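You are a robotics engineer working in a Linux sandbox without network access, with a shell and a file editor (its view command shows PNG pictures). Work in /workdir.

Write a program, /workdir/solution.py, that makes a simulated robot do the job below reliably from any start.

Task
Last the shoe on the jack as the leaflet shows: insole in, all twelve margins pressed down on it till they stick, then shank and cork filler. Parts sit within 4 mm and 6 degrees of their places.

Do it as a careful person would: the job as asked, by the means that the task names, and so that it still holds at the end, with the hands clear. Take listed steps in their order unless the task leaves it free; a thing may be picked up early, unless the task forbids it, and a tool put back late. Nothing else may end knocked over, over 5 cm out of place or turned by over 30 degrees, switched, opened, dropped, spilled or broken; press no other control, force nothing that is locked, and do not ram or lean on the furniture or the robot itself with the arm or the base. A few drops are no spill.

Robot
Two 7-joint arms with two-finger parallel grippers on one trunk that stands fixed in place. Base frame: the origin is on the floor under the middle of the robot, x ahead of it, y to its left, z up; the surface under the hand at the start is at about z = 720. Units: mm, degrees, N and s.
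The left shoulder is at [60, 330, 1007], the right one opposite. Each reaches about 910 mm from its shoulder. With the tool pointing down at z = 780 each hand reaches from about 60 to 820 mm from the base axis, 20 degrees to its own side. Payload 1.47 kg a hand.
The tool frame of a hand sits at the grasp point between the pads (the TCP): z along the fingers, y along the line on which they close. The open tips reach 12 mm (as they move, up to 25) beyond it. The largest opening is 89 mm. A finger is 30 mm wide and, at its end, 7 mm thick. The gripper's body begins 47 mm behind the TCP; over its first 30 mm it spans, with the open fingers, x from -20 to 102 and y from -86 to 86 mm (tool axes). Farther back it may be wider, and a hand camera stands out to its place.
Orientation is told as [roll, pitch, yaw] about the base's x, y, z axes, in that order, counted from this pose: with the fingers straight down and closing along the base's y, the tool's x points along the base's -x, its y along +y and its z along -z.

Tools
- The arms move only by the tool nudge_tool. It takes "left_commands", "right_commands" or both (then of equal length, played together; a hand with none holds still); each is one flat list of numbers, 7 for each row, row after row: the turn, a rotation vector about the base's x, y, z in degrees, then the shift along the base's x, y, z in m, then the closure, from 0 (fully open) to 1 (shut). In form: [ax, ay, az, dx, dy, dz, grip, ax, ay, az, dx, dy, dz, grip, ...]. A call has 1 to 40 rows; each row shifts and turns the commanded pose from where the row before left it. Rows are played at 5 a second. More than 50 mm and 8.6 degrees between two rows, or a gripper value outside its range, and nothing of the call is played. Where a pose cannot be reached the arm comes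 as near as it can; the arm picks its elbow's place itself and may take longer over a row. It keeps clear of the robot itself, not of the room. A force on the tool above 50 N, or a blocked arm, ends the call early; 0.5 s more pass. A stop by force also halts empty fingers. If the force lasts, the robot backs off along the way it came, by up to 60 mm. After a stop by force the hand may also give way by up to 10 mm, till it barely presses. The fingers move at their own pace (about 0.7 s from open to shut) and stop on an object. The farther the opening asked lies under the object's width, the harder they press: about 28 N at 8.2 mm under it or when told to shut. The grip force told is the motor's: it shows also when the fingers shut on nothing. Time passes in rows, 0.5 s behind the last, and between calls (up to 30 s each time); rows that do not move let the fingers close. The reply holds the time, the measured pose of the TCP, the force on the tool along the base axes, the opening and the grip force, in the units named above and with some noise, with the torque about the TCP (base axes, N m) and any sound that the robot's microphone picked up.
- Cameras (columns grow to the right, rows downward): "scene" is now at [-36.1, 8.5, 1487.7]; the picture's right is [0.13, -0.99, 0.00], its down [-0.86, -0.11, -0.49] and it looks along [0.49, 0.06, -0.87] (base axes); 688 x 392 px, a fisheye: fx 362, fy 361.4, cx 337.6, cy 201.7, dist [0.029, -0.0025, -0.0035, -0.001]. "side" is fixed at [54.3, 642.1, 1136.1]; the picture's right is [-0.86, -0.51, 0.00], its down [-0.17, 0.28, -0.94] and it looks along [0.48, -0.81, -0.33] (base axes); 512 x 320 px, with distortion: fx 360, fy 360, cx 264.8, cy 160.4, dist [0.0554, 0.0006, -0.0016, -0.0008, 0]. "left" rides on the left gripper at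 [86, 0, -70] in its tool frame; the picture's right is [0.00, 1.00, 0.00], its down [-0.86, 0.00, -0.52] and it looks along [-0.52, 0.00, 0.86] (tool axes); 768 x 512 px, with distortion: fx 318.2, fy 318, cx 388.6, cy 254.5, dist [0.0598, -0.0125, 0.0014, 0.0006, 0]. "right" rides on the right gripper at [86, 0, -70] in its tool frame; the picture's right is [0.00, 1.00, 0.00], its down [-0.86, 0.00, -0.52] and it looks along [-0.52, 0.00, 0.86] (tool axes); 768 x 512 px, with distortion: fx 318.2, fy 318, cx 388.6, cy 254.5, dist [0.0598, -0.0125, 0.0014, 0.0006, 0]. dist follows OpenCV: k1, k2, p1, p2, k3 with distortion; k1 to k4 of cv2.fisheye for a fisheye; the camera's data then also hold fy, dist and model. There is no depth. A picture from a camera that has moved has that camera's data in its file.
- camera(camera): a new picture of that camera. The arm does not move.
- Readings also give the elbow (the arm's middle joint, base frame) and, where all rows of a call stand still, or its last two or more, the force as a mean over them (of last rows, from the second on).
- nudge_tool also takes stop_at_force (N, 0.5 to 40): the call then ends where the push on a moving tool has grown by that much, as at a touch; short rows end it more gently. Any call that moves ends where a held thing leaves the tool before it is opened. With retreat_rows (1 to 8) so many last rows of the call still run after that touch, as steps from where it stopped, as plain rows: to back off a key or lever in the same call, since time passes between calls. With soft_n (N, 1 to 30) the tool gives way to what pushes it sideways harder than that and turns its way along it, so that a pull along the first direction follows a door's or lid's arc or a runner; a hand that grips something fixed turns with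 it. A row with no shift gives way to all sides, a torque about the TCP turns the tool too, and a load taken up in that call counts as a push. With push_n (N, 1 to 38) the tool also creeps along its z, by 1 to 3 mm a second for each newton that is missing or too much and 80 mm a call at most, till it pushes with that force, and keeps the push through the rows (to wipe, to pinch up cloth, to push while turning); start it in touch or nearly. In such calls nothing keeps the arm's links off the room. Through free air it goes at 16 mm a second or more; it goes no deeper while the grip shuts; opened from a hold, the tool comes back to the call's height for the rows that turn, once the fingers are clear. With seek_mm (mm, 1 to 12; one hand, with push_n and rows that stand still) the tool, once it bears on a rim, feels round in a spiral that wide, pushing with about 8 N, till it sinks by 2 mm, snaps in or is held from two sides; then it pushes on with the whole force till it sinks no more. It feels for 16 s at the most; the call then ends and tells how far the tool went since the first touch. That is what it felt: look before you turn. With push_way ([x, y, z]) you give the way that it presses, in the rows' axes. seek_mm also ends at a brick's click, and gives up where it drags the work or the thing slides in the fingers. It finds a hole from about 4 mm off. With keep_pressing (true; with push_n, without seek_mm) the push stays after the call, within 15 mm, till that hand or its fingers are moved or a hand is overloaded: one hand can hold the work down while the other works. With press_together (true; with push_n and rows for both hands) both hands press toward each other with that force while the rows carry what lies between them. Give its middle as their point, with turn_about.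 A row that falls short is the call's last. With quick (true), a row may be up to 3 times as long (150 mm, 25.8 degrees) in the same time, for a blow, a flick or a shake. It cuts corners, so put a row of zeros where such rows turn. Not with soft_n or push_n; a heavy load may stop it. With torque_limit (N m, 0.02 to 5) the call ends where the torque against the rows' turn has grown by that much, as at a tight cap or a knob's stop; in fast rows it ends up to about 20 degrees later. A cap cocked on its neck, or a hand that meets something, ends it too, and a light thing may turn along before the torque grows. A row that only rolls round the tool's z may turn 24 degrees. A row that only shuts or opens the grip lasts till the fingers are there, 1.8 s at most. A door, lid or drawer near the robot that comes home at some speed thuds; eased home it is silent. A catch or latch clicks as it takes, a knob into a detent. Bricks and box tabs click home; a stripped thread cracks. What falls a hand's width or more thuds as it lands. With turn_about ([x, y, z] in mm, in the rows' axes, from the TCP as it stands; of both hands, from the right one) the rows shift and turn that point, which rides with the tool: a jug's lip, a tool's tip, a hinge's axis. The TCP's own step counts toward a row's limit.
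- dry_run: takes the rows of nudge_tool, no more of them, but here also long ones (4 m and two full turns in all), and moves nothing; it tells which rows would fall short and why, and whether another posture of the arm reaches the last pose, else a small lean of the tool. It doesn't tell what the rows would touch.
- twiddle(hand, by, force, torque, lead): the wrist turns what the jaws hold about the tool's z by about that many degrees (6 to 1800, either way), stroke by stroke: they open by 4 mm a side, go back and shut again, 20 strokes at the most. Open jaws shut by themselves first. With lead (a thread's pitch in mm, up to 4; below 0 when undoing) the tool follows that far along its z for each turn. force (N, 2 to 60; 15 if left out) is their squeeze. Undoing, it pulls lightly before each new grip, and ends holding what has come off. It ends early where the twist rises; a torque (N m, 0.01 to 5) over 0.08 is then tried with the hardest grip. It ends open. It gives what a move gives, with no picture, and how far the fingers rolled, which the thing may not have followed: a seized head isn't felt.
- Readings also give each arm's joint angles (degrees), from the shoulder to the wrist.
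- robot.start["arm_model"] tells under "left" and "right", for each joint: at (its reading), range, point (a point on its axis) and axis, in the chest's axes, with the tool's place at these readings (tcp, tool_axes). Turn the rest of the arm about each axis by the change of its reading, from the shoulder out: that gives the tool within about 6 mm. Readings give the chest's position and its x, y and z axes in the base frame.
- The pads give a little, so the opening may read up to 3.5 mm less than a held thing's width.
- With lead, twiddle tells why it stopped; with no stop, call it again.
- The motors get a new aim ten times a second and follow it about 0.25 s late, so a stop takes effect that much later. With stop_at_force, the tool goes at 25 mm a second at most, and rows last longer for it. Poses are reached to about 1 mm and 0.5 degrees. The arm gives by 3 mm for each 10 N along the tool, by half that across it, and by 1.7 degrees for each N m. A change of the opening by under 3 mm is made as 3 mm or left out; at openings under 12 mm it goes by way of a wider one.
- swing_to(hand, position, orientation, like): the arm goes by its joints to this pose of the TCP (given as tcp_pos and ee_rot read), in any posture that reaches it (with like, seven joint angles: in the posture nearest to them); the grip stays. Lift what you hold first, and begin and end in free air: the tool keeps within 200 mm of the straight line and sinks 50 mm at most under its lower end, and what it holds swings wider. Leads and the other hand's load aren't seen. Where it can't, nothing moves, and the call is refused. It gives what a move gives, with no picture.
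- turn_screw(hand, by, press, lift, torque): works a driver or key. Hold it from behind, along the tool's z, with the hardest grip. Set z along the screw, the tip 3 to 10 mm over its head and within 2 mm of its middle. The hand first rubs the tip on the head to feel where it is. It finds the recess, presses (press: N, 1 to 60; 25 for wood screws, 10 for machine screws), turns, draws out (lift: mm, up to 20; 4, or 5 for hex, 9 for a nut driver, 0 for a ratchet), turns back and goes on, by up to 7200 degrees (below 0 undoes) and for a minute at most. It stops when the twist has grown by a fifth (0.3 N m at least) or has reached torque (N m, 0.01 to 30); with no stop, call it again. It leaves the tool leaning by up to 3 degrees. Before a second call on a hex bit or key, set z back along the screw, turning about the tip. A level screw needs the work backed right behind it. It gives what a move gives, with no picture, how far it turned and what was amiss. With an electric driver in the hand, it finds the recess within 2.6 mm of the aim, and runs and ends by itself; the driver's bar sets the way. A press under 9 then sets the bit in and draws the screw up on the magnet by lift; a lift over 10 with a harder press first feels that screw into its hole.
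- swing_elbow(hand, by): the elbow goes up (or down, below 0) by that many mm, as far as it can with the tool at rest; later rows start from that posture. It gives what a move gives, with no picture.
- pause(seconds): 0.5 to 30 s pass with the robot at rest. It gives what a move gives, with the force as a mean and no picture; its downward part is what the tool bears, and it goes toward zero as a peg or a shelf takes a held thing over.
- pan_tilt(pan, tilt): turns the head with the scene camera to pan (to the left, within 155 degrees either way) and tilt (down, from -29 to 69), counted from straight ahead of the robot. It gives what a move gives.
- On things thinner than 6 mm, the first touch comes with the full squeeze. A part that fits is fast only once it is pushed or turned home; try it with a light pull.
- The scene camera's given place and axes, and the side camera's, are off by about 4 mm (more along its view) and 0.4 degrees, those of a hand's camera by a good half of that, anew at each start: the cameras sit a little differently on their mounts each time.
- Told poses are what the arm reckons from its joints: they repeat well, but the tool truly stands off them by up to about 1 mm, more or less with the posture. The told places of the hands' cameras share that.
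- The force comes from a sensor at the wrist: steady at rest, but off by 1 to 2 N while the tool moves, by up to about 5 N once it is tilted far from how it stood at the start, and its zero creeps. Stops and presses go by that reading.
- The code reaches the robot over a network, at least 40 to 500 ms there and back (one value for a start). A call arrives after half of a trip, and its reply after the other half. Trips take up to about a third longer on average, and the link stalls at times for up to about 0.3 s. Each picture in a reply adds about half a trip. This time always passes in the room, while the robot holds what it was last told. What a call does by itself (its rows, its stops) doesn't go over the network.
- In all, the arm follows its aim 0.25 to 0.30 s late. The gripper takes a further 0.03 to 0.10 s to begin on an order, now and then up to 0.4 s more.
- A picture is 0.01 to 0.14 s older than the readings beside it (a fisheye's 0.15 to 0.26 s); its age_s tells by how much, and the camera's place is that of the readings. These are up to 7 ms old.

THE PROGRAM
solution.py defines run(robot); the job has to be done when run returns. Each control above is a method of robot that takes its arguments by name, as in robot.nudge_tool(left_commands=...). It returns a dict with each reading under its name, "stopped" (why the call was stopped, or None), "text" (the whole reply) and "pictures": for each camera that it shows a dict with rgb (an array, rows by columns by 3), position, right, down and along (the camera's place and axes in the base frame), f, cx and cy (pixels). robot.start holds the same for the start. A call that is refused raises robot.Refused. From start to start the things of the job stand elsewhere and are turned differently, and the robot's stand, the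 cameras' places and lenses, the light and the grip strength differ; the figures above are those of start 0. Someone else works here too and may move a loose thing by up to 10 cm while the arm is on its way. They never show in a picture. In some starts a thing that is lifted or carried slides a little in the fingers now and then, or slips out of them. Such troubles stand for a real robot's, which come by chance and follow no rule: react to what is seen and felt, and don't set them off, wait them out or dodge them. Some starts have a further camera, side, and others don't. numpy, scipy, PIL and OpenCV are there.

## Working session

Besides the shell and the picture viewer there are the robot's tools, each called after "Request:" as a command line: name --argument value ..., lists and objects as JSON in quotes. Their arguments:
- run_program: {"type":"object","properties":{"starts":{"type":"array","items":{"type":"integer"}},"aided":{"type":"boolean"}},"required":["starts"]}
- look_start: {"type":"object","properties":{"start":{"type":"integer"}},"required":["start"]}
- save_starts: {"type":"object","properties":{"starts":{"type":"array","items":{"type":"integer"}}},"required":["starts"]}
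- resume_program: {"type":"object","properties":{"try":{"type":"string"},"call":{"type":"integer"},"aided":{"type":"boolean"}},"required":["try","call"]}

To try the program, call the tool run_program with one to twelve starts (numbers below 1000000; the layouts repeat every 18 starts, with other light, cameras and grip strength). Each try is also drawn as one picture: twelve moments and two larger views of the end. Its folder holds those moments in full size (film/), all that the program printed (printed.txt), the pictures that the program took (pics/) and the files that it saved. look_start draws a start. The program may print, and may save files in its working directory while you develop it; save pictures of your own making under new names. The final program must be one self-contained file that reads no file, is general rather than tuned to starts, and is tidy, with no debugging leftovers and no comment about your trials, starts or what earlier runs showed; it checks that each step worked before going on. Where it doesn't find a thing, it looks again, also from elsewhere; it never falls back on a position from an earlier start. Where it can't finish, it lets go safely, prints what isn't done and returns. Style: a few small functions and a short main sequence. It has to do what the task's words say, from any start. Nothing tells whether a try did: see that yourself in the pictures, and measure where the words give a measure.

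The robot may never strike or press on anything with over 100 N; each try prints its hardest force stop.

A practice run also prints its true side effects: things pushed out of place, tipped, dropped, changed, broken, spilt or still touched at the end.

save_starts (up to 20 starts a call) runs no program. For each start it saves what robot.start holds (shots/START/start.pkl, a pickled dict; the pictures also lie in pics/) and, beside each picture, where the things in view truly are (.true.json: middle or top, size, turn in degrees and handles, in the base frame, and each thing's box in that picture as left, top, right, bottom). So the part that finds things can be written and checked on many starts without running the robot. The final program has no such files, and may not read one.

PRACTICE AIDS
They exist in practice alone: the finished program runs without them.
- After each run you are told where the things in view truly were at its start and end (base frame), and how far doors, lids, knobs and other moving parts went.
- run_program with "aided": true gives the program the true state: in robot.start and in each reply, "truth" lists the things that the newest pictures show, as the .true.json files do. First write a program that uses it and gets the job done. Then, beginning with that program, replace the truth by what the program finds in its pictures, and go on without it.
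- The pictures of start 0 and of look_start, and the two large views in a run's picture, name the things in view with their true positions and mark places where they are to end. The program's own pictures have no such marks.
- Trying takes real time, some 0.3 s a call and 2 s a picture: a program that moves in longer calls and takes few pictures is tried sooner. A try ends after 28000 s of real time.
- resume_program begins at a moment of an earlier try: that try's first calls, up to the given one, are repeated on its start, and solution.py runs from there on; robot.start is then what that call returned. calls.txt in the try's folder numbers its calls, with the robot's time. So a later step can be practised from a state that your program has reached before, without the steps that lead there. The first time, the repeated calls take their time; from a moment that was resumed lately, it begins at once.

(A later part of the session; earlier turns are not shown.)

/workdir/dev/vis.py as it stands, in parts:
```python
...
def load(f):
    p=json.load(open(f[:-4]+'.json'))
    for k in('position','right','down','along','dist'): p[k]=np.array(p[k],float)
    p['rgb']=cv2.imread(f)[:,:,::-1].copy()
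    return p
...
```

```bash
cd /workdir; ls; ls dev runs; cat dev/lib0.py
```

```text
dev
pics
runs
shots
solution.py
start0
tab.py
dev:
fing.py
lib0.py
mk.sh
mont.py
outl.pkl
outl.py
vis.py

runs:
002_start0
003_start0
004_start0
005_start0
006_start0
007_start0
009_start7
010_start0
011_start1
011_start10
011_start15
011_start16
011_start3
011_start8
import numpy as np, pickle, json
from scipy.spatial.transform import Rotation as Rot
class B:
    def __init__(s,robot):
        s.r=robot; s.last=robot.start
        s.st={h:(np.array(robot.start[h+'_tcp_pos'],float),Rot.from_euler('xyz',robot.start[h+'_ee_rot'],degrees=True)) for h in('left','right')}
        s.g={h:float(np.clip(1-robot.start[h+'_gripper_width']/88.7,0,1)) for h in('left','right')}
    def show(s,h,tag=''):
        r=s.last
        print(tag,'t',r['t'],r[h+'_tcp_pos'],r[h+'_ee_rot'],'F',r[h+'_wrist_force'],'M',r[h+'_moment'],'w',r[h+'_gripper_width'],r[h+'_finger_force'],(r['stopped'] or '')[:75],[l[:100] for l in r['text'].split('\n') if not l.startswith(('t:','left','right','chest','head','stop'))] or '')
    def sync(s,h):
        s.st[h]=(np.array(s.last[h+'_tcp_pos'],float),Rot.from_euler('xyz',s.last[h+'_ee_rot'],degrees=True))
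    def go(s,h,p=None,rpy=None,g=None,step=40,hold=0,quiet=True,**kw):
        p0,R0=s.st[h];R1=R0 if rpy is None else (rpy if isinstance(rpy,Rot) else Rot.from_euler('xyz',rpy,degrees=True))
        p=p0 if p is None else np.array(p,float)
        if g is not None: s.g[h]=g
        rv=(R1*R0.inv()).as_rotvec(degrees=True);d=np.array(p)-p0
        n=int(max(1,np.ceil(np.linalg.norm(d)/step),np.ceil(np.linalg.norm(rv)/8)))
        s.last=s.r.nudge_tool(**{h+'_commands':[float(x) for x in (list(rv/n)+list(d/n/1000)+[s.g[h]])*n+[0,0,0,0,0,0,s.g[h]]*hold]},**kw)
        s.st[h]=(np.array(p),R1)
        if s.last['stopped']: s.sync(h)
        if not quiet or s.last['stopped']: s.show(h)
        return s.last
    def cam(s,c):
        r=s.r.camera(camera=c); s.T={t['name'].replace('jack shoe ','').replace(' margin',''):t for t in r.get('truth',[])}; return r['pictures'][c]
    def tr(s,*names):
        print('    ',[(n,t.get('now') if 'now' in t else (t['centre'],t['yaw'],t['tilt'])) for n,t in s.T.items() if any(k in n for k in names)])

def ext(w): return float(np.interp(w,[0,4.4,17.3,35.1,52.8,70.9,88.7],[24.7,25,25.3,24.4,22.3,18.4,12]))
def G(w): return 1-w/88.7
def loc(c,yaw,u,v,z):
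    a=np.radians(yaw);return np.array([c[0]+u*np.cos(a)-v*np.sin(a),c[1]+u*np.sin(a)+v*np.cos(a),z])
MARG={'toe tip':(605,-22,90),'inner toe':(574,11,157.6),'outer toe':(574,-55,26),'inner ball':(513,19,190.4),'outer ball':(514,-70,0.6),
'inner waist':(443,4,184),'outer waist':(443,-61,-7.5),'inner quarter':(379,6,175.4),'outer quarter':(379,-58,-0.6),'inner heel corner':(336,3,207.3),'outer heel corner':(336,-52,-28.1),'heel back':(320,-25,-90)}
def mp(name,n,h,t=0):
    x,y,a=MARG[name]; return loc((x,y),a,t,n,837+h+25)
```

```bash
cd /workdir; cat dev/vis.py; cat dev/fing.py; cat dev/outl.py; cat tab.py; cat dev/mont.py; cat dev/mk.sh
```

```text
import cv2,numpy as np,json
def load(f):
    p=json.load(open(f[:-4]+'.json'))
    for k in('position','right','down','along','dist'): p[k]=np.array(p[k],float)
    p['rgb']=cv2.imread(f)[:,:,::-1].copy()
    return p
def project(p,X):
    d=np.asarray(X,float)-p['position']
    z=np.maximum(d@p['along'],1e-3);x=d@p['right']/z;y=d@p['down']/z
    k=p['dist']
    if p['model']=='fisheye':
        r=np.maximum(np.hypot(x,y),1e-9);t=np.arctan(r);t2=t*t
        s=t*(1+t2*(k[0]+t2*(k[1]+t2*(k[2]+t2*k[3]))))/r
        x,y=x*s,y*s
    else:
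        r2=np.minimum(x*x+y*y,3.);s=1+r2*(k[0]+r2*(k[1]+r2*k[4]))
        x,y=x*s+2*k[2]*x*y+k[3]*(r2+2*x*x),y*s+k[2]*(r2+2*y*y)+2*k[3]*x*y
    return np.stack([p['cx']+p['f']*x,p['cy']+p['fy']*y],-1)
def ortho(p,c,yaw,z,L,W,res):
    """columns along the local x, rows down = -local y"""
    u=np.arange(-L/2,L/2+1e-6,res);v=-np.arange(-W/2,W/2+1e-6,res)
    U,V=np.meshgrid(u,v);a=np.radians(yaw)
    X=np.stack([c[0]+U*np.cos(a)-V*np.sin(a),c[1]+U*np.sin(a)+V*np.cos(a),np.full_like(U,z)],-1)
    q=project(p,X).astype(np.float32)
    return cv2.remap(p['rgb'],q[...,0],q[...,1],cv2.INTER_CUBIC)
def grid(im,L,W,res,step=10,gamma=0.7):
    im=(255*(im[:,:,::-1]/255.)**gamma).astype(np.uint8).copy()
    for u in np.arange(-(L//2//step)*step,L/2+1,step):
        for v in np.arange(-(W//2//step)*step,W/2+1,step):
            cv2.circle(im,(int(round((u+L/2)/res)),int(round((W/2-v)/res))),2 if (u%50==0 and v%50==0) else 1,(0,0,255) if (u==0 or v==0) else (255,0,0),-1)
    return im
def plane(p,o,e1,e2,L,W,res):
    u=np.arange(-L/2,L/2+1e-6,res);v=-np.arange(-W/2,W/2+1e-6,res)
    U,V=np.meshgrid(u,v);X=np.array(o)+U[...,None]*np.array(e1)+V[...,None]*np.array(e2)
    q=project(p,X).astype(np.float32)
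    return cv2.remap(p['rgb'],q[...,0],q[...,1],cv2.INTER_CUBIC)
import sys,glob,pickle;sys.path.insert(0,'dev')
from vis import *
from scipy.spatial.transform import Rotation as Rot
from scipy.optimize import least_squares
from scipy.ndimage import map_coordinates,gaussian_filter
np.set_printoptions(precision=2,suppress=True,linewidth=160)
p0=load('runs/003_start0/pics/029_right.png')
AL=np.array([-0.5168,0,0.8561]);AL/=np.linalg.norm(AL)
def cam(x):
    R=Rot.from_rotvec(x[3:6],degrees=True).as_matrix()
    return dict(p0,position=np.array([86,0,-70.])+x[:3],along=R@AL,right=R@[0,1,0],down=R@np.cross(AL,[0,1,0]))
def back(c,q,ax,val):
    K=np.array([[c['f'],0,c['cx']],[0,c['fy'],c['cy']],[0,0,1]])
    n=cv2.undistortPoints(np.array(q,float).reshape(-1,1,2),K,c['dist']).reshape(-1,2)
    d=c['along']+n[:,:1]*c['right']+n[:,1:]*c['down']
    return c['position']+d*((val-c['position'][ax])/d[:,ax])[:,None]
segs=[([(548,572),(676,262)],1,-44.35),([(678,222),(640,102)],1,-44.35),([(615,77),(578,77)],0,15),([(562,88),(497,183)],0,15),([(468,210),(320,425)],0,14),
      ([(290,447),(245,451)],0,17),([(225,458),(165,497)],0,17),([(145,517),(112,565)],0,17)]
E=np.array([back(cam(np.zeros(6)),(np.array(s)+.5)/2.8-.5+[20,290],ax,v) for s,ax,v in segs])
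NS=[16,7,3,6,12,3,4,3]
def pts(E):
    P=np.vstack([np.linspace(a,b,n) for (a,b),n in zip(E,NS)]);T=np.vstack([np.tile((b-a)/np.linalg.norm(b-a),(n,1)) for (a,b),n in zip(E,NS)])
    return np.vstack([P,P*[1,-1,1]]),np.vstack([T,T*[-1,1,-1]])
def fit(im,E,x=None,dbg=False):
    f=gaussian_filter(im.astype(np.float32).mean(2),0.8)
    P,T=pts(E);x=np.zeros(7) if x is None else x
    for r in [22,12,6,3,2]:
        c=cam(x);q=project(c,P);t=project(c,P+T*.5)-q;t/=np.linalg.norm(t,axis=1)[:,None];n=np.c_[t[:,1],-t[:,0]]*-1
        o=np.arange(-r,r+.01,.25)
        S=q[:,None,None]+o[None,:,None,None]*n[:,None,None]+np.arange(-2,3)[None,None,:,None]*t[:,None,None]
        v=map_coordinates(f,[S[...,1],S[...,0]],order=1,mode='nearest').mean(2)
        g=np.gradient(v,axis=1)*4
        from scipy.ndimage import gaussian_filter1d
        g=gaussian_filter1d(g,2,axis=1)
        k=g.argmax(1);w=np.clip(g.max(1)/12,0,1)**2*(k>0)*(k<len(o)-1)*(q[:,1]<500)
        tg=q+o[k][:,None]*n
        res=lambda x:np.r_[w*(((project(cam(x),P)-tg)*n).sum(1)+x[6]),x[:3]/2.*.5,x[3:6]/.3*.5,x[6]]
        s=least_squares(res,x,loss='cauchy',f_scale=max(r/6,.4));x=s.x
    d=((project(cam(x),P)-tg)*n).sum(1)+x[6]
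    return x,tg,n,w,d
if __name__=='__main__':
    ims=[cv2.imread(f)[:,:,::-1] for f in sorted(glob.glob('shots/*/pics/000_left.png')+glob.glob('shots/*/pics/000_right.png'))]
    # start from the mean shift
    for it in range(5):
        F=[fit(i,E) for i in ims]
        good=[f for f in F if ((abs(f[4])<1.5)&(f[3]>.3)).mean()>.45]
        X=np.array([f[0] for f in good]);m=X.mean(0)
        print(it,len(good),'mean',m,'sd',X.std(0),'rms',np.median([np.median(abs(f[4][f[3]>.3])) for f in good]))
        def res(z):
            En=E.copy()
            for k,(s,ax,v) in enumerate(segs): En[k]=back(cam(np.zeros(6)),project(cam(np.zeros(6)),E[k])+z[k*4:k*4+4].reshape(2,2),ax,v)
            P,_=pts(En)
            return En,np.r_[np.concatenate([f[3]*(((project(cam(f[0]-m),P)-f[1])*f[2]).sum(1)+f[0][6]-m[6]) for f in good]),z*.05]
        s=least_squares(lambda z:res(z)[1],np.zeros(4*len(segs)),loss='soft_l1',f_scale=.4);E=res(s.x)[0]
    print(E.reshape(-1,6));pickle.dump(E,open('dev/fing.pkl','wb'))
    for h in('right','left'):
        for f in sorted(glob.glob(f'runs/003_start0/pics/*{h}.png'))[:(16 if h=='right' else 7):2]:
            r=fit(cv2.imread(f)[:,:,::-1],E);print(f[-13:],r[0],((abs(r[4])<.7)&(r[3]>.3)).mean().round(2))
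import sys;sys.path.insert(0,'dev')
from vis import *
from scipy.ndimage import map_coordinates,gaussian_filter,gaussian_filter1d
from scipy.interpolate import splprep,splev
import pickle
P='runs/003_start0/pics/'
def resample(pts,step):
    q=np.vstack([pts,pts[:1]]);s=np.r_[0,np.cumsum(np.linalg.norm(np.diff(q,axis=0),axis=1))]
    t=np.linspace(0,s[-1],int(s[-1]/step),endpoint=False)
    return np.c_[np.interp(t,s,q[:,0]),np.interp(t,s,q[:,1])]
def snap(im,L,W,res,pts,rng,sm,blur=2,f=None):
    lab=cv2.cvtColor(im.astype(np.float32)/255,cv2.COLOR_RGB2Lab)
    ch=[gaussian_filter(c,blur) for c in f(lab)]
    for r in rng:
        pts=resample(pts,1.0);t=np.roll(pts,-2,0)-np.roll(pts,2,0);t/=np.linalg.norm(t,axis=1)[:,None];n=np.c_[t[:,1],-t[:,0]]
        o=np.arange(-r,r+.01,.1);Q=pts[:,None]+o[None,:,None]*n[:,None]
        g=sum(np.gradient(gaussian_filter1d(map_coordinates(c,[(W/2-Q[...,1])/res,(Q[...,0]+L/2)/res],order=1),1.5,axis=0,mode='wrap'),axis=1)**2 for c in ch)
        d=o[g.argmax(1)]
        from scipy.ndimage import median_filter
        d=median_filter(d,5,mode='wrap')
        pts=gaussian_filter1d(pts+d[:,None]*n,sm,axis=0,mode='wrap')
    return pts
def px(a,L,W,res,y0=0): a=np.array(a,float);return np.c_[a[:,0]*res-L/2,W/2-(a[:,1]-y0)*res]
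ins=px([(112,225),(118,185),(145,135),(190,110),(240,104),(330,105),(400,113),(480,125),(560,133),(620,135),(680,124),(760,92),(850,62),(920,47),(990,46),(1060,56),(1130,80),(1190,110),(1230,145),(1240,170),(1240,250),(1220,272),(1170,305),(1100,345),(1000,380),(900,394),(800,387),(700,366),(620,350),(520,343),(420,345),(320,348),(230,346),(170,328),(130,290)],340,110,.25)[::-1]
im=ortho(load(P+'044_left.png'),[416,131],-17,753.6,340,110,0.25)
ins=snap(im,340,110,.25,ins,[2,1,1],1.0,f=lambda l:[l[...,0]*.25,l[...,1]*2,l[...,2]])
g=grid(im,340,110,.25)
for u,v in ins: cv2.circle(g,(int((u+170)*4+.5),int((55-v)*4+.5)),1,(0,0,0),-1)
im2=ortho(load(P+'031_right.png'),[461.5,-161],19,754,340,70,0.25)
cork=px([(786,822),(830,795),(880,770),(940,762),(1020,764),(1080,778),(1140,800),(1178,822),(1184,845),(1176,868),(1100,908),(1030,940),(950,955),(860,957),(795,948),(786,935)],340,70,.25,722)[::-1]
cork=snap(im2,340,70,.25,cork,[1.5,1,1],1.0,f=lambda l:[l[...,1],l[...,2]*.4])
g2=grid(im2,340,70,.25)
for u,v in cork: cv2.circle(g2,(int((u+170)*4+.5),int((35-v)*4+.5)),1,(0,0,0),-1)
print(ins.min(0),ins.max(0),np.ptp(ins,axis=0),cork.min(0),cork.max(0),np.ptp(cork,axis=0))
ci=(ins.min(0)+ins.max(0))/2
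ins=(ins-ci); cork=(cork-(cork.min(0)+cork.max(0))/2)*98/np.ptp(cork[:,0])
pickle.dump(dict(ins=ins,cork=cork),open('dev/outl.pkl','wb'))
M=cv2.moments(ins.astype(np.float32));print('centroid',M['m10']/M['m00'],M['m01']/M['m00'],M['m00'],'ci',ci)
M=cv2.moments(cork.astype(np.float32));print('centroid',M['m10']/M['m00'],M['m01']/M['m00'],M['m00'])
for u in range(-130,140,10):
    a=ins[ins[:,1]>0];b=ins[ins[:,1]<0]
    print(u,round(np.interp(u,*a[np.argsort(a[:,0])].T),1),round(np.interp(u,*b[np.argsort(b[:,0])].T),1),end=' | ')
# fit cork into the inset outline
from scipy.optimize import least_squares
keep=cork[(cork[:,0]>-25)&(cork[:,0]<44)]
def dist(Q): return np.array([cv2.pointPolygonTest(ins.astype(np.float32),(float(a),float(b)),True) for a,b in Q])
r=least_squares(lambda x:dist(keep+x[:2])-x[2],[68,0,19],diff_step=1e-2,x_scale=1);print('\ncork place',r.x,np.std(r.fun))
for u,v in cork+r.x[:2]+ci: cv2.circle(g,(int((u+170)*4+.5),int((55-v)*4+.5)),1,(0,0,200),-1)
cv2.imwrite('/tmp/a.png',np.vstack([g,g2]))
import json,glob,numpy as np,pickle
def truth(i):
    T={}
    for f in glob.glob(f'shots/{i}/pics/*.true.json'):
        for t in json.load(open(f))['things']: T[t['name']]=t
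    return T
if __name__=='__main__':
  for i in range(12,18):
    T=truth(i)
    s=pickle.load(open(f'shots/{i}/start.pkl','rb'))
    h=np.array(T['jack shoe heel back margin']['pivot']);ax=T['jack shoe heel back margin']['axis']
    print(i,'heel',h,ax,*[(n[:6],T[n]['centre'],T[n]['yaw']) for n in ['riveted insole board','wooden shank','cork filler'] if n in T],len(T), list(s['pictures']))
  print(truth(2)['filler rest'],truth(2)['wooden shank'],truth(2)['cork filler'])
  for k,v in truth(7).items(): print(k,v)
import cv2,numpy as np,sys
def mont(files,out='/tmp/a.png',cols=2,rot=True,scale=1,gamma=0.75):
    ims=[]
    for f in files:
        i=cv2.imread(f) if isinstance(f,str) else f
        if rot and isinstance(f,str) and ('left' in f or 'right' in f): i=cv2.rotate(i,cv2.ROTATE_180)
        i=(255*(i/255.)**gamma).astype(np.uint8)
        if scale!=1: i=cv2.resize(i,None,fx=scale,fy=scale,interpolation=cv2.INTER_AREA if scale<1 else cv2.INTER_CUBIC)
        if isinstance(f,str): cv2.putText(i,f.split('/')[-1][:-4],(3,14),0,0.5,(0,255,255),1)
        ims.append(i)
    H=max(i.shape[0] for i in ims);W=max(i.shape[1] for i in ims)
    ims=[np.pad(i,((0,H-i.shape[0]),(0,W-i.shape[1]),(0,0))) for i in ims]
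    while len(ims)%cols: ims.append(np.zeros_like(ims[0]))
    cv2.imwrite(out,np.vstack([np.hstack(ims[k:k+cols]) for k in range(0,len(ims),cols)]))
if __name__=='__main__':
    mont(sys.argv[4:],sys.argv[1],int(sys.argv[2]),scale=float(sys.argv[3]))
#!/bin/bash
cat /workdir/dev/lib0.py - > /workdir/solution.py
```

View /workdir/start0/pics/000_scene.png

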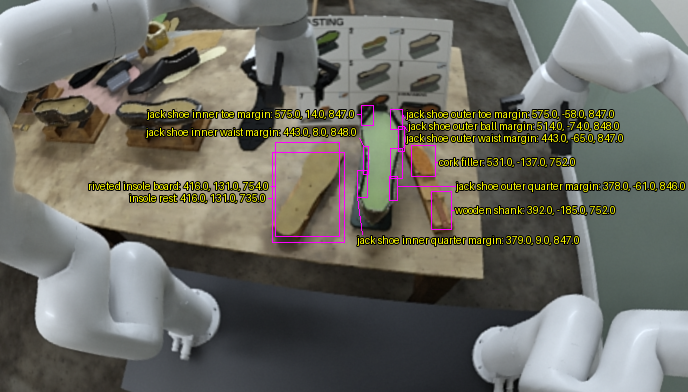

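```bash
cd /workdir; python3 dev/mont.py /tmp/a.png 3 0.75 $(for i in 0 1 2 3 4 5 6 7 8 9 10 11 12 13 14 15 16 17; do echo shots/$i/pics/000_scene.png; done); cat shots/0/pics/000_scene.json; python3 -c "
import pickle
s=pickle.load(open('shots/0/start.pkl','rb'))
print(s.keys()); print({k:v for k,v in s['pictures']['left'].items() if k!='rgb'}); print(s['arm_model'])"
```

```text
{"position": [-36.1, 8.5, 1487.7], "right": [0.1275, -0.9918, 0.0], "down": [-0.8646, -0.1111, -0.49], "along": [0.486, 0.0625, -0.8717], "f": 362.0, "cx": 337.6, "cy": 201.7, "fy": 361.4, "dist": [0.029, -0.0025, -0.0035, -0.001], "model": "fisheye", "age_s": 0.16}dict_keys(['stopped', 'text', 't', 'left_tcp_pos', 'left_ee_rot', 'left_wrist_force', 'left_moment', 'left_gripper_width', 'left_finger_force', 'left_joint angles', 'left_elbow', 'right_tcp_pos', 'right_ee_rot', 'right_wrist_force', 'right_moment', 'right_gripper_width', 'right_finger_force', 'right_joint angles', 'right_elbow', 'chest position', 'chest axes', 'head pan, tilt', 'pictures', 'arm_model'])
{'position': array([ 351.5,  151.2, 1096.7]), 'right': array([-0.0049,  1.    , -0.003 ]), 'down': array([0.8567, 0.0058, 0.5159]), 'along': array([ 5.159e-01, -1.000e-04, -8.567e-01]), 'f': 318.2, 'cx': 388.6, 'cy': 254.5, 'fy': 318.0, 'dist': array([ 0.0598, -0.0125,  0.0014,  0.0006,  0.    ]), 'model': 'radial', 'age_s': 0.023}
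{'left': {'at': [72.86, -16.38, -42.36, 119.35, -11.27, 73.16, -144.79], 'range': [[-175.0, 175.0], [-116.0, 118.0], [-175.0, 175.0], [-3.0, 181.0], [-175.0, 175.0], [-95.0, 178.0], [-175.0, 175.0]], 'point': [[60.0, 330.0, 0.0], [60.0, 330.0, 0.0], [35.6, 409.0, 281.1], [80.4, 383.8, 292.0], [375.7, 195.6, 266.0], [375.7, 195.6, 266.0], [437.9, 151.7, 169.0]], 'axis': [[0.0, 0.0, -1.0], [0.9556, 0.2946, 0.0], [0.0831, -0.2695, -0.9594], [0.5157, 0.8354, -0.19], [-0.784, 0.5496, 0.2885], [0.5733, 0.8194, -0.003], [0.0007, 0.0032, 1.0]], 'slides': [False, False, False, False, False, False, False], 'tcp': [437.8, 151.2, 19.3], 'tool_axes': [[-1.0, -0.004, 0.0007], [-0.004, 1.0, -0.0032], [-0.0007, -0.0032, -1.0]]}, 'right': {'at': [64.19, -37.7, -44.33, 128.99, -25.7, 80.89, -149.36], 'range': [[-175.0, 175.0], [-116.0, 118.0], [-175.0, 175.0], [-3.0, 181.0], [-175.0, 175.0], [-95.0, 178.0], [-175.0, 175.0]], 'point': [[60.0, -330.0, 0.0], [60.0, -330.0, 0.0], [-18.0, -491.3, 231.8], [28.0, -480.5, 254.8], [345.0, -330.4, 269.7], [345.0, -330.4, 269.7], [410.4, -291.5, 172.8]], 'axis': [[0.0, 0.0, 1.0], [-0.9002, 0.4354, 0.0], [-0.2662, -0.5505, 0.7912], [-0.4033, 0.8092, 0.4273], [0.848, 0.506, -0.1578], [-0.5125, 0.8587, -0.001], [0.0009, -0.0006, -1.0]], 'slides': [False, False, False, False, False, False, False], 'tcp': [410.5, -291.6, 23.0], 'tool_axes': [[-1.0, -0.0033, -0.0009], [-0.0033, 1.0, -0.0006], [0.0009, -0.0006, -1.0]]}}
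```

View /tmp/a.png

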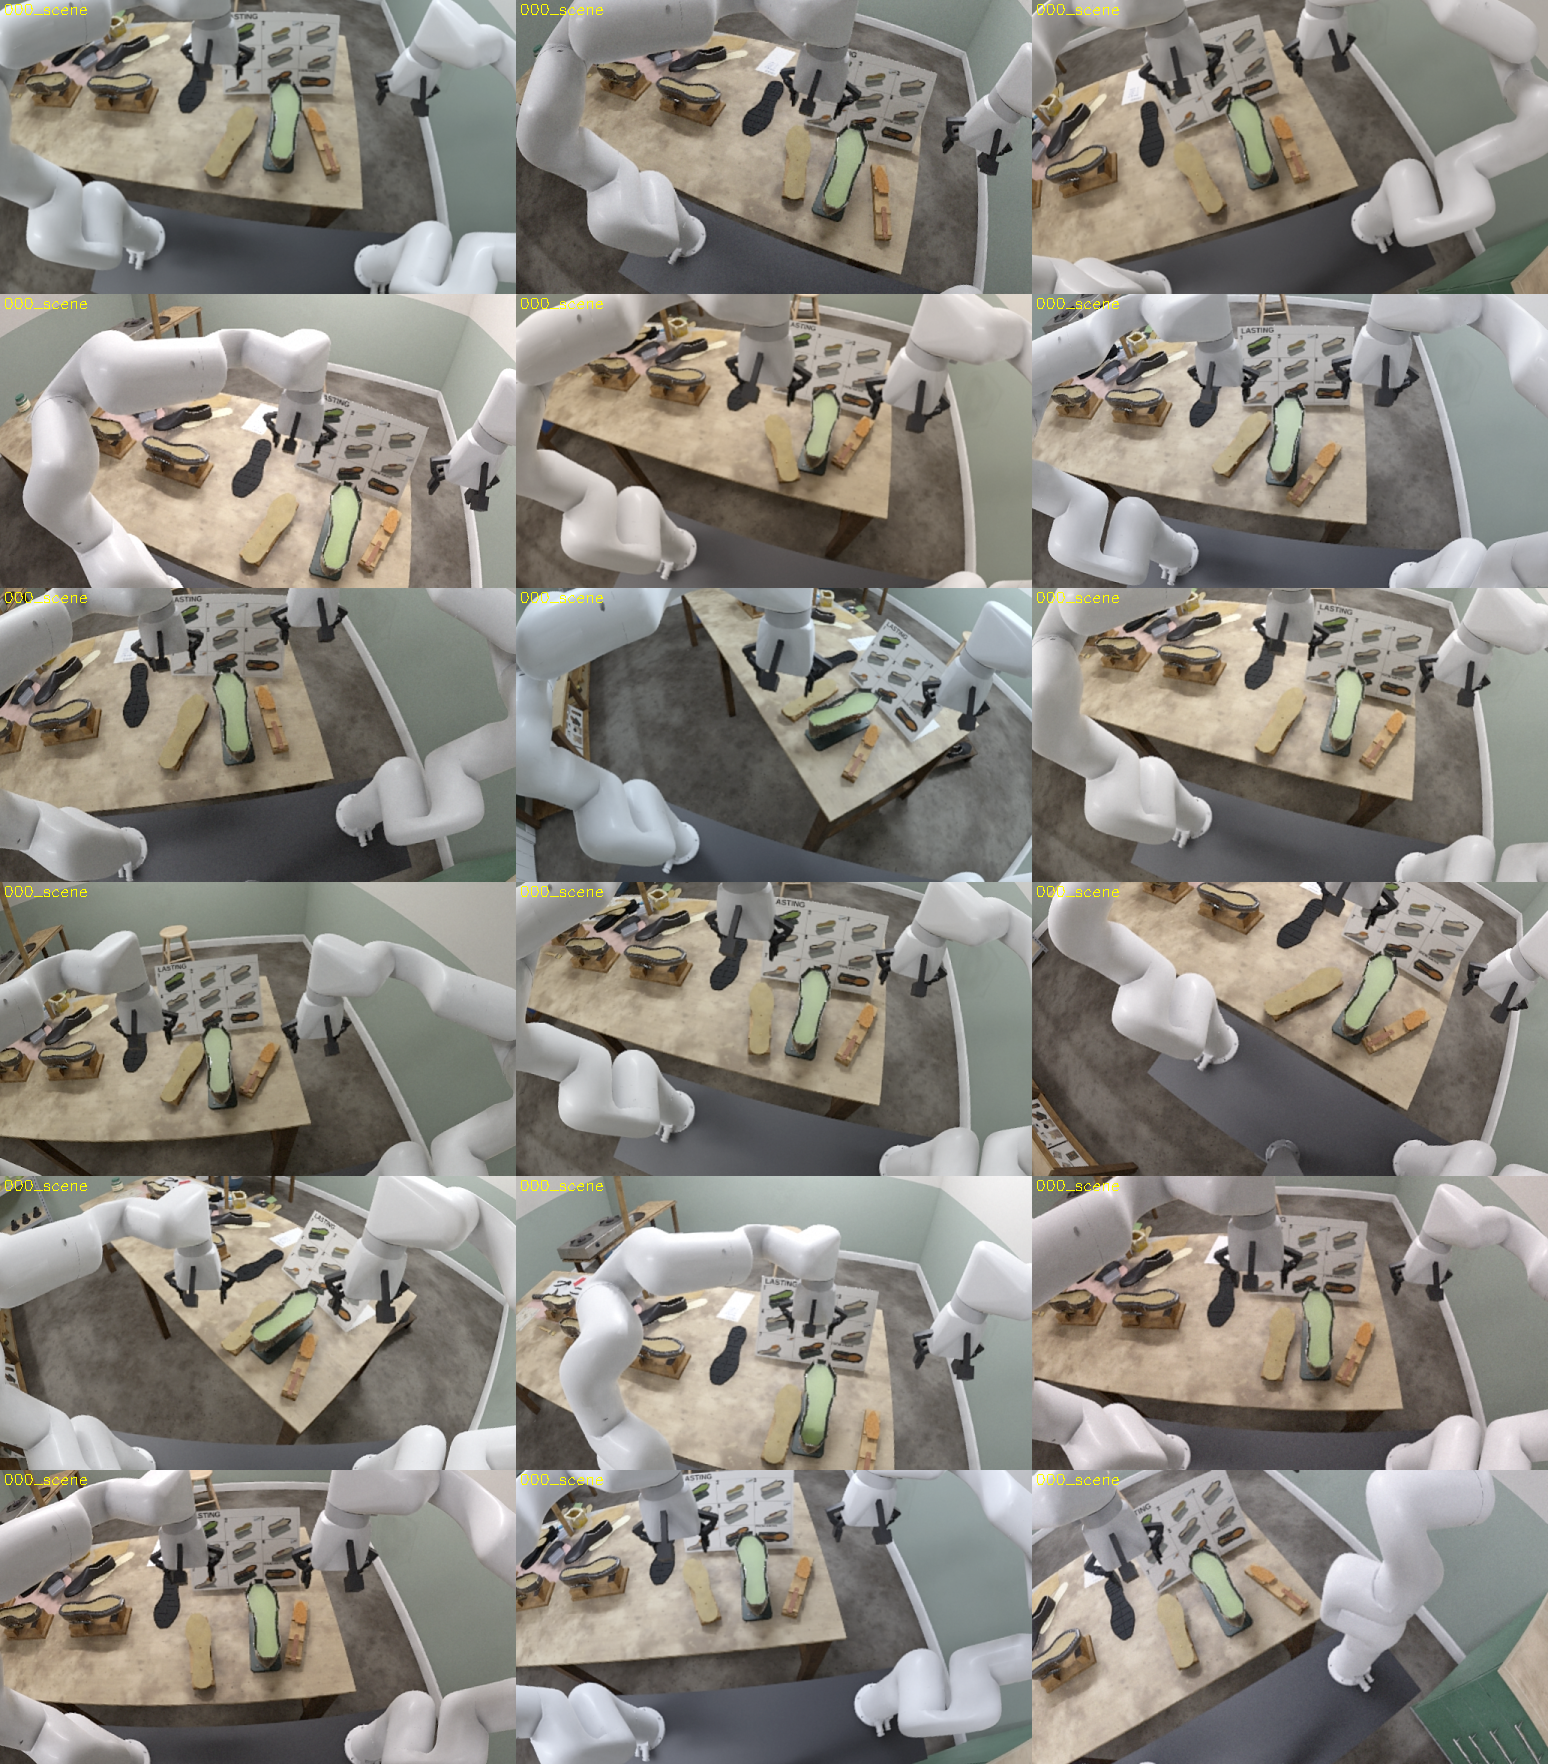

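```bash
cd /workdir; ls runs/003_start0/pics/*.png | tr '\n' ' '; echo; ls runs/005_start0/pics/*.png| tr '\n' ' '; echo;  ls runs/010_start0/pics/*.png| tr '\n' ' '; python3 dev/mont.py /tmp/a.png 2 1 runs/003_start0/pics/0{07,31}_right.png runs/003_start0/pics/044_left.png $(ls runs/005_start0/pics/*left.png | tail -1)
```

```text
runs/003_start0/pics/000_left.png runs/003_start0/pics/000_right.png runs/003_start0/pics/000_scene.png runs/003_start0/pics/000_side.png runs/003_start0/pics/004_right.png runs/003_start0/pics/006_right.png runs/003_start0/pics/009_right.png runs/003_start0/pics/011_right.png runs/003_start0/pics/013_right.png runs/003_start0/pics/016_right.png runs/003_start0/pics/018_right.png runs/003_start0/pics/020_right.png runs/003_start0/pics/023_right.png runs/003_start0/pics/026_right.png runs/003_start0/pics/029_right.png runs/003_start0/pics/031_right.png runs/003_start0/pics/034_right.png runs/003_start0/pics/036_right.png runs/003_start0/pics/039_right.png runs/003_start0/pics/044_left.png runs/003_start0/pics/046_left.png runs/003_start0/pics/049_left.png runs/003_start0/pics/051_left.png runs/003_start0/pics/053_left.png runs/003_start0/pics/056_left.png runs/003_start0/pics/059_left.png runs/003_start0/pics/060_side.png runs/003_start0/pics/063_left.png runs/003_start0/pics/064_side.png runs/003_start0/pics/066_left.png runs/003_start0/pics/067_side.png runs/003_start0/pics/069_left.png runs/003_start0/pics/070_side.png runs/003_start0/pics/073_left.png runs/003_start0/pics/074_side.png runs/003_start0/pics/076_left.png runs/003_start0/pics/077_side.png 
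runs/005_start0/pics/000_left.png runs/005_start0/pics/000_right.png runs/005_start0/pics/000_scene.png runs/005_start0/pics/000_side.png runs/005_start0/pics/005_left.png runs/005_start0/pics/007_left.png runs/005_start0/pics/010_left.png runs/005_start0/pics/012_left.png runs/005_start0/pics/013_right.png runs/005_start0/pics/014_side.png runs/005_start0/pics/017_left.png runs/005_start0/pics/019_left.png runs/005_start0/pics/021_left.png runs/005_start0/pics/024_left.png runs/005_start0/pics/025_right.png runs/005_start0/pics/026_side.png runs/005_start0/pics/028_left.png runs/005_start0/pics/031_left.png runs/005_start0/pics/033_left.png 
runs/010_start0/pics/000_left.png runs/010_start0/pics/000_right.png runs/010_start0/pics/000_scene.png runs/010_start0/pics/000_side.png runs/010_start0/pics/006_right.png runs/010_start0/pics/009_right.png runs/010_start0/pics/011_right.png runs/010_start0/pics/013_right.png runs/010_start0/pics/016_right.png runs/010_start0/pics/023_right.png runs/010_start0/pics/028_right.png runs/010_start0/pics/032_left.png [ WARN:0@0.011] global loadsave.cpp:275 findDecoder imread_('runs/003_start0/pics/007_right.png'): can't open/read file: check file path/integrity
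Traceback (most recent call last):
  File "/workdir/dev/mont.py", line 16, in <module>
    mont(sys.argv[4:],sys.argv[1],int(sys.argv[2]),scale=float(sys.argv[3]))
    ~~~~^^^^^^^^^^^^^^^^^^^^^^^^^^^^^^^^^^^^^^^^^^^^^^^^^^^^^^^^^^^^^^^^^^^^
  File "/workdir/dev/mont.py", line 7, in mont
    i=(255*(i/255.)**gamma).astype(np.uint8)
            ~^~~~~
TypeError: unsupported operand type(s) for /: 'NoneType' and 'float'
```

```bash
cd /workdir; python3 dev/mont.py /tmp/a.png 2 1 runs/003_start0/pics/0{06,31}_right.png runs/003_start0/pics/044_left.png runs/005_start0/pics/0{10,19,28}_left.png
```

```text
(no output)
```

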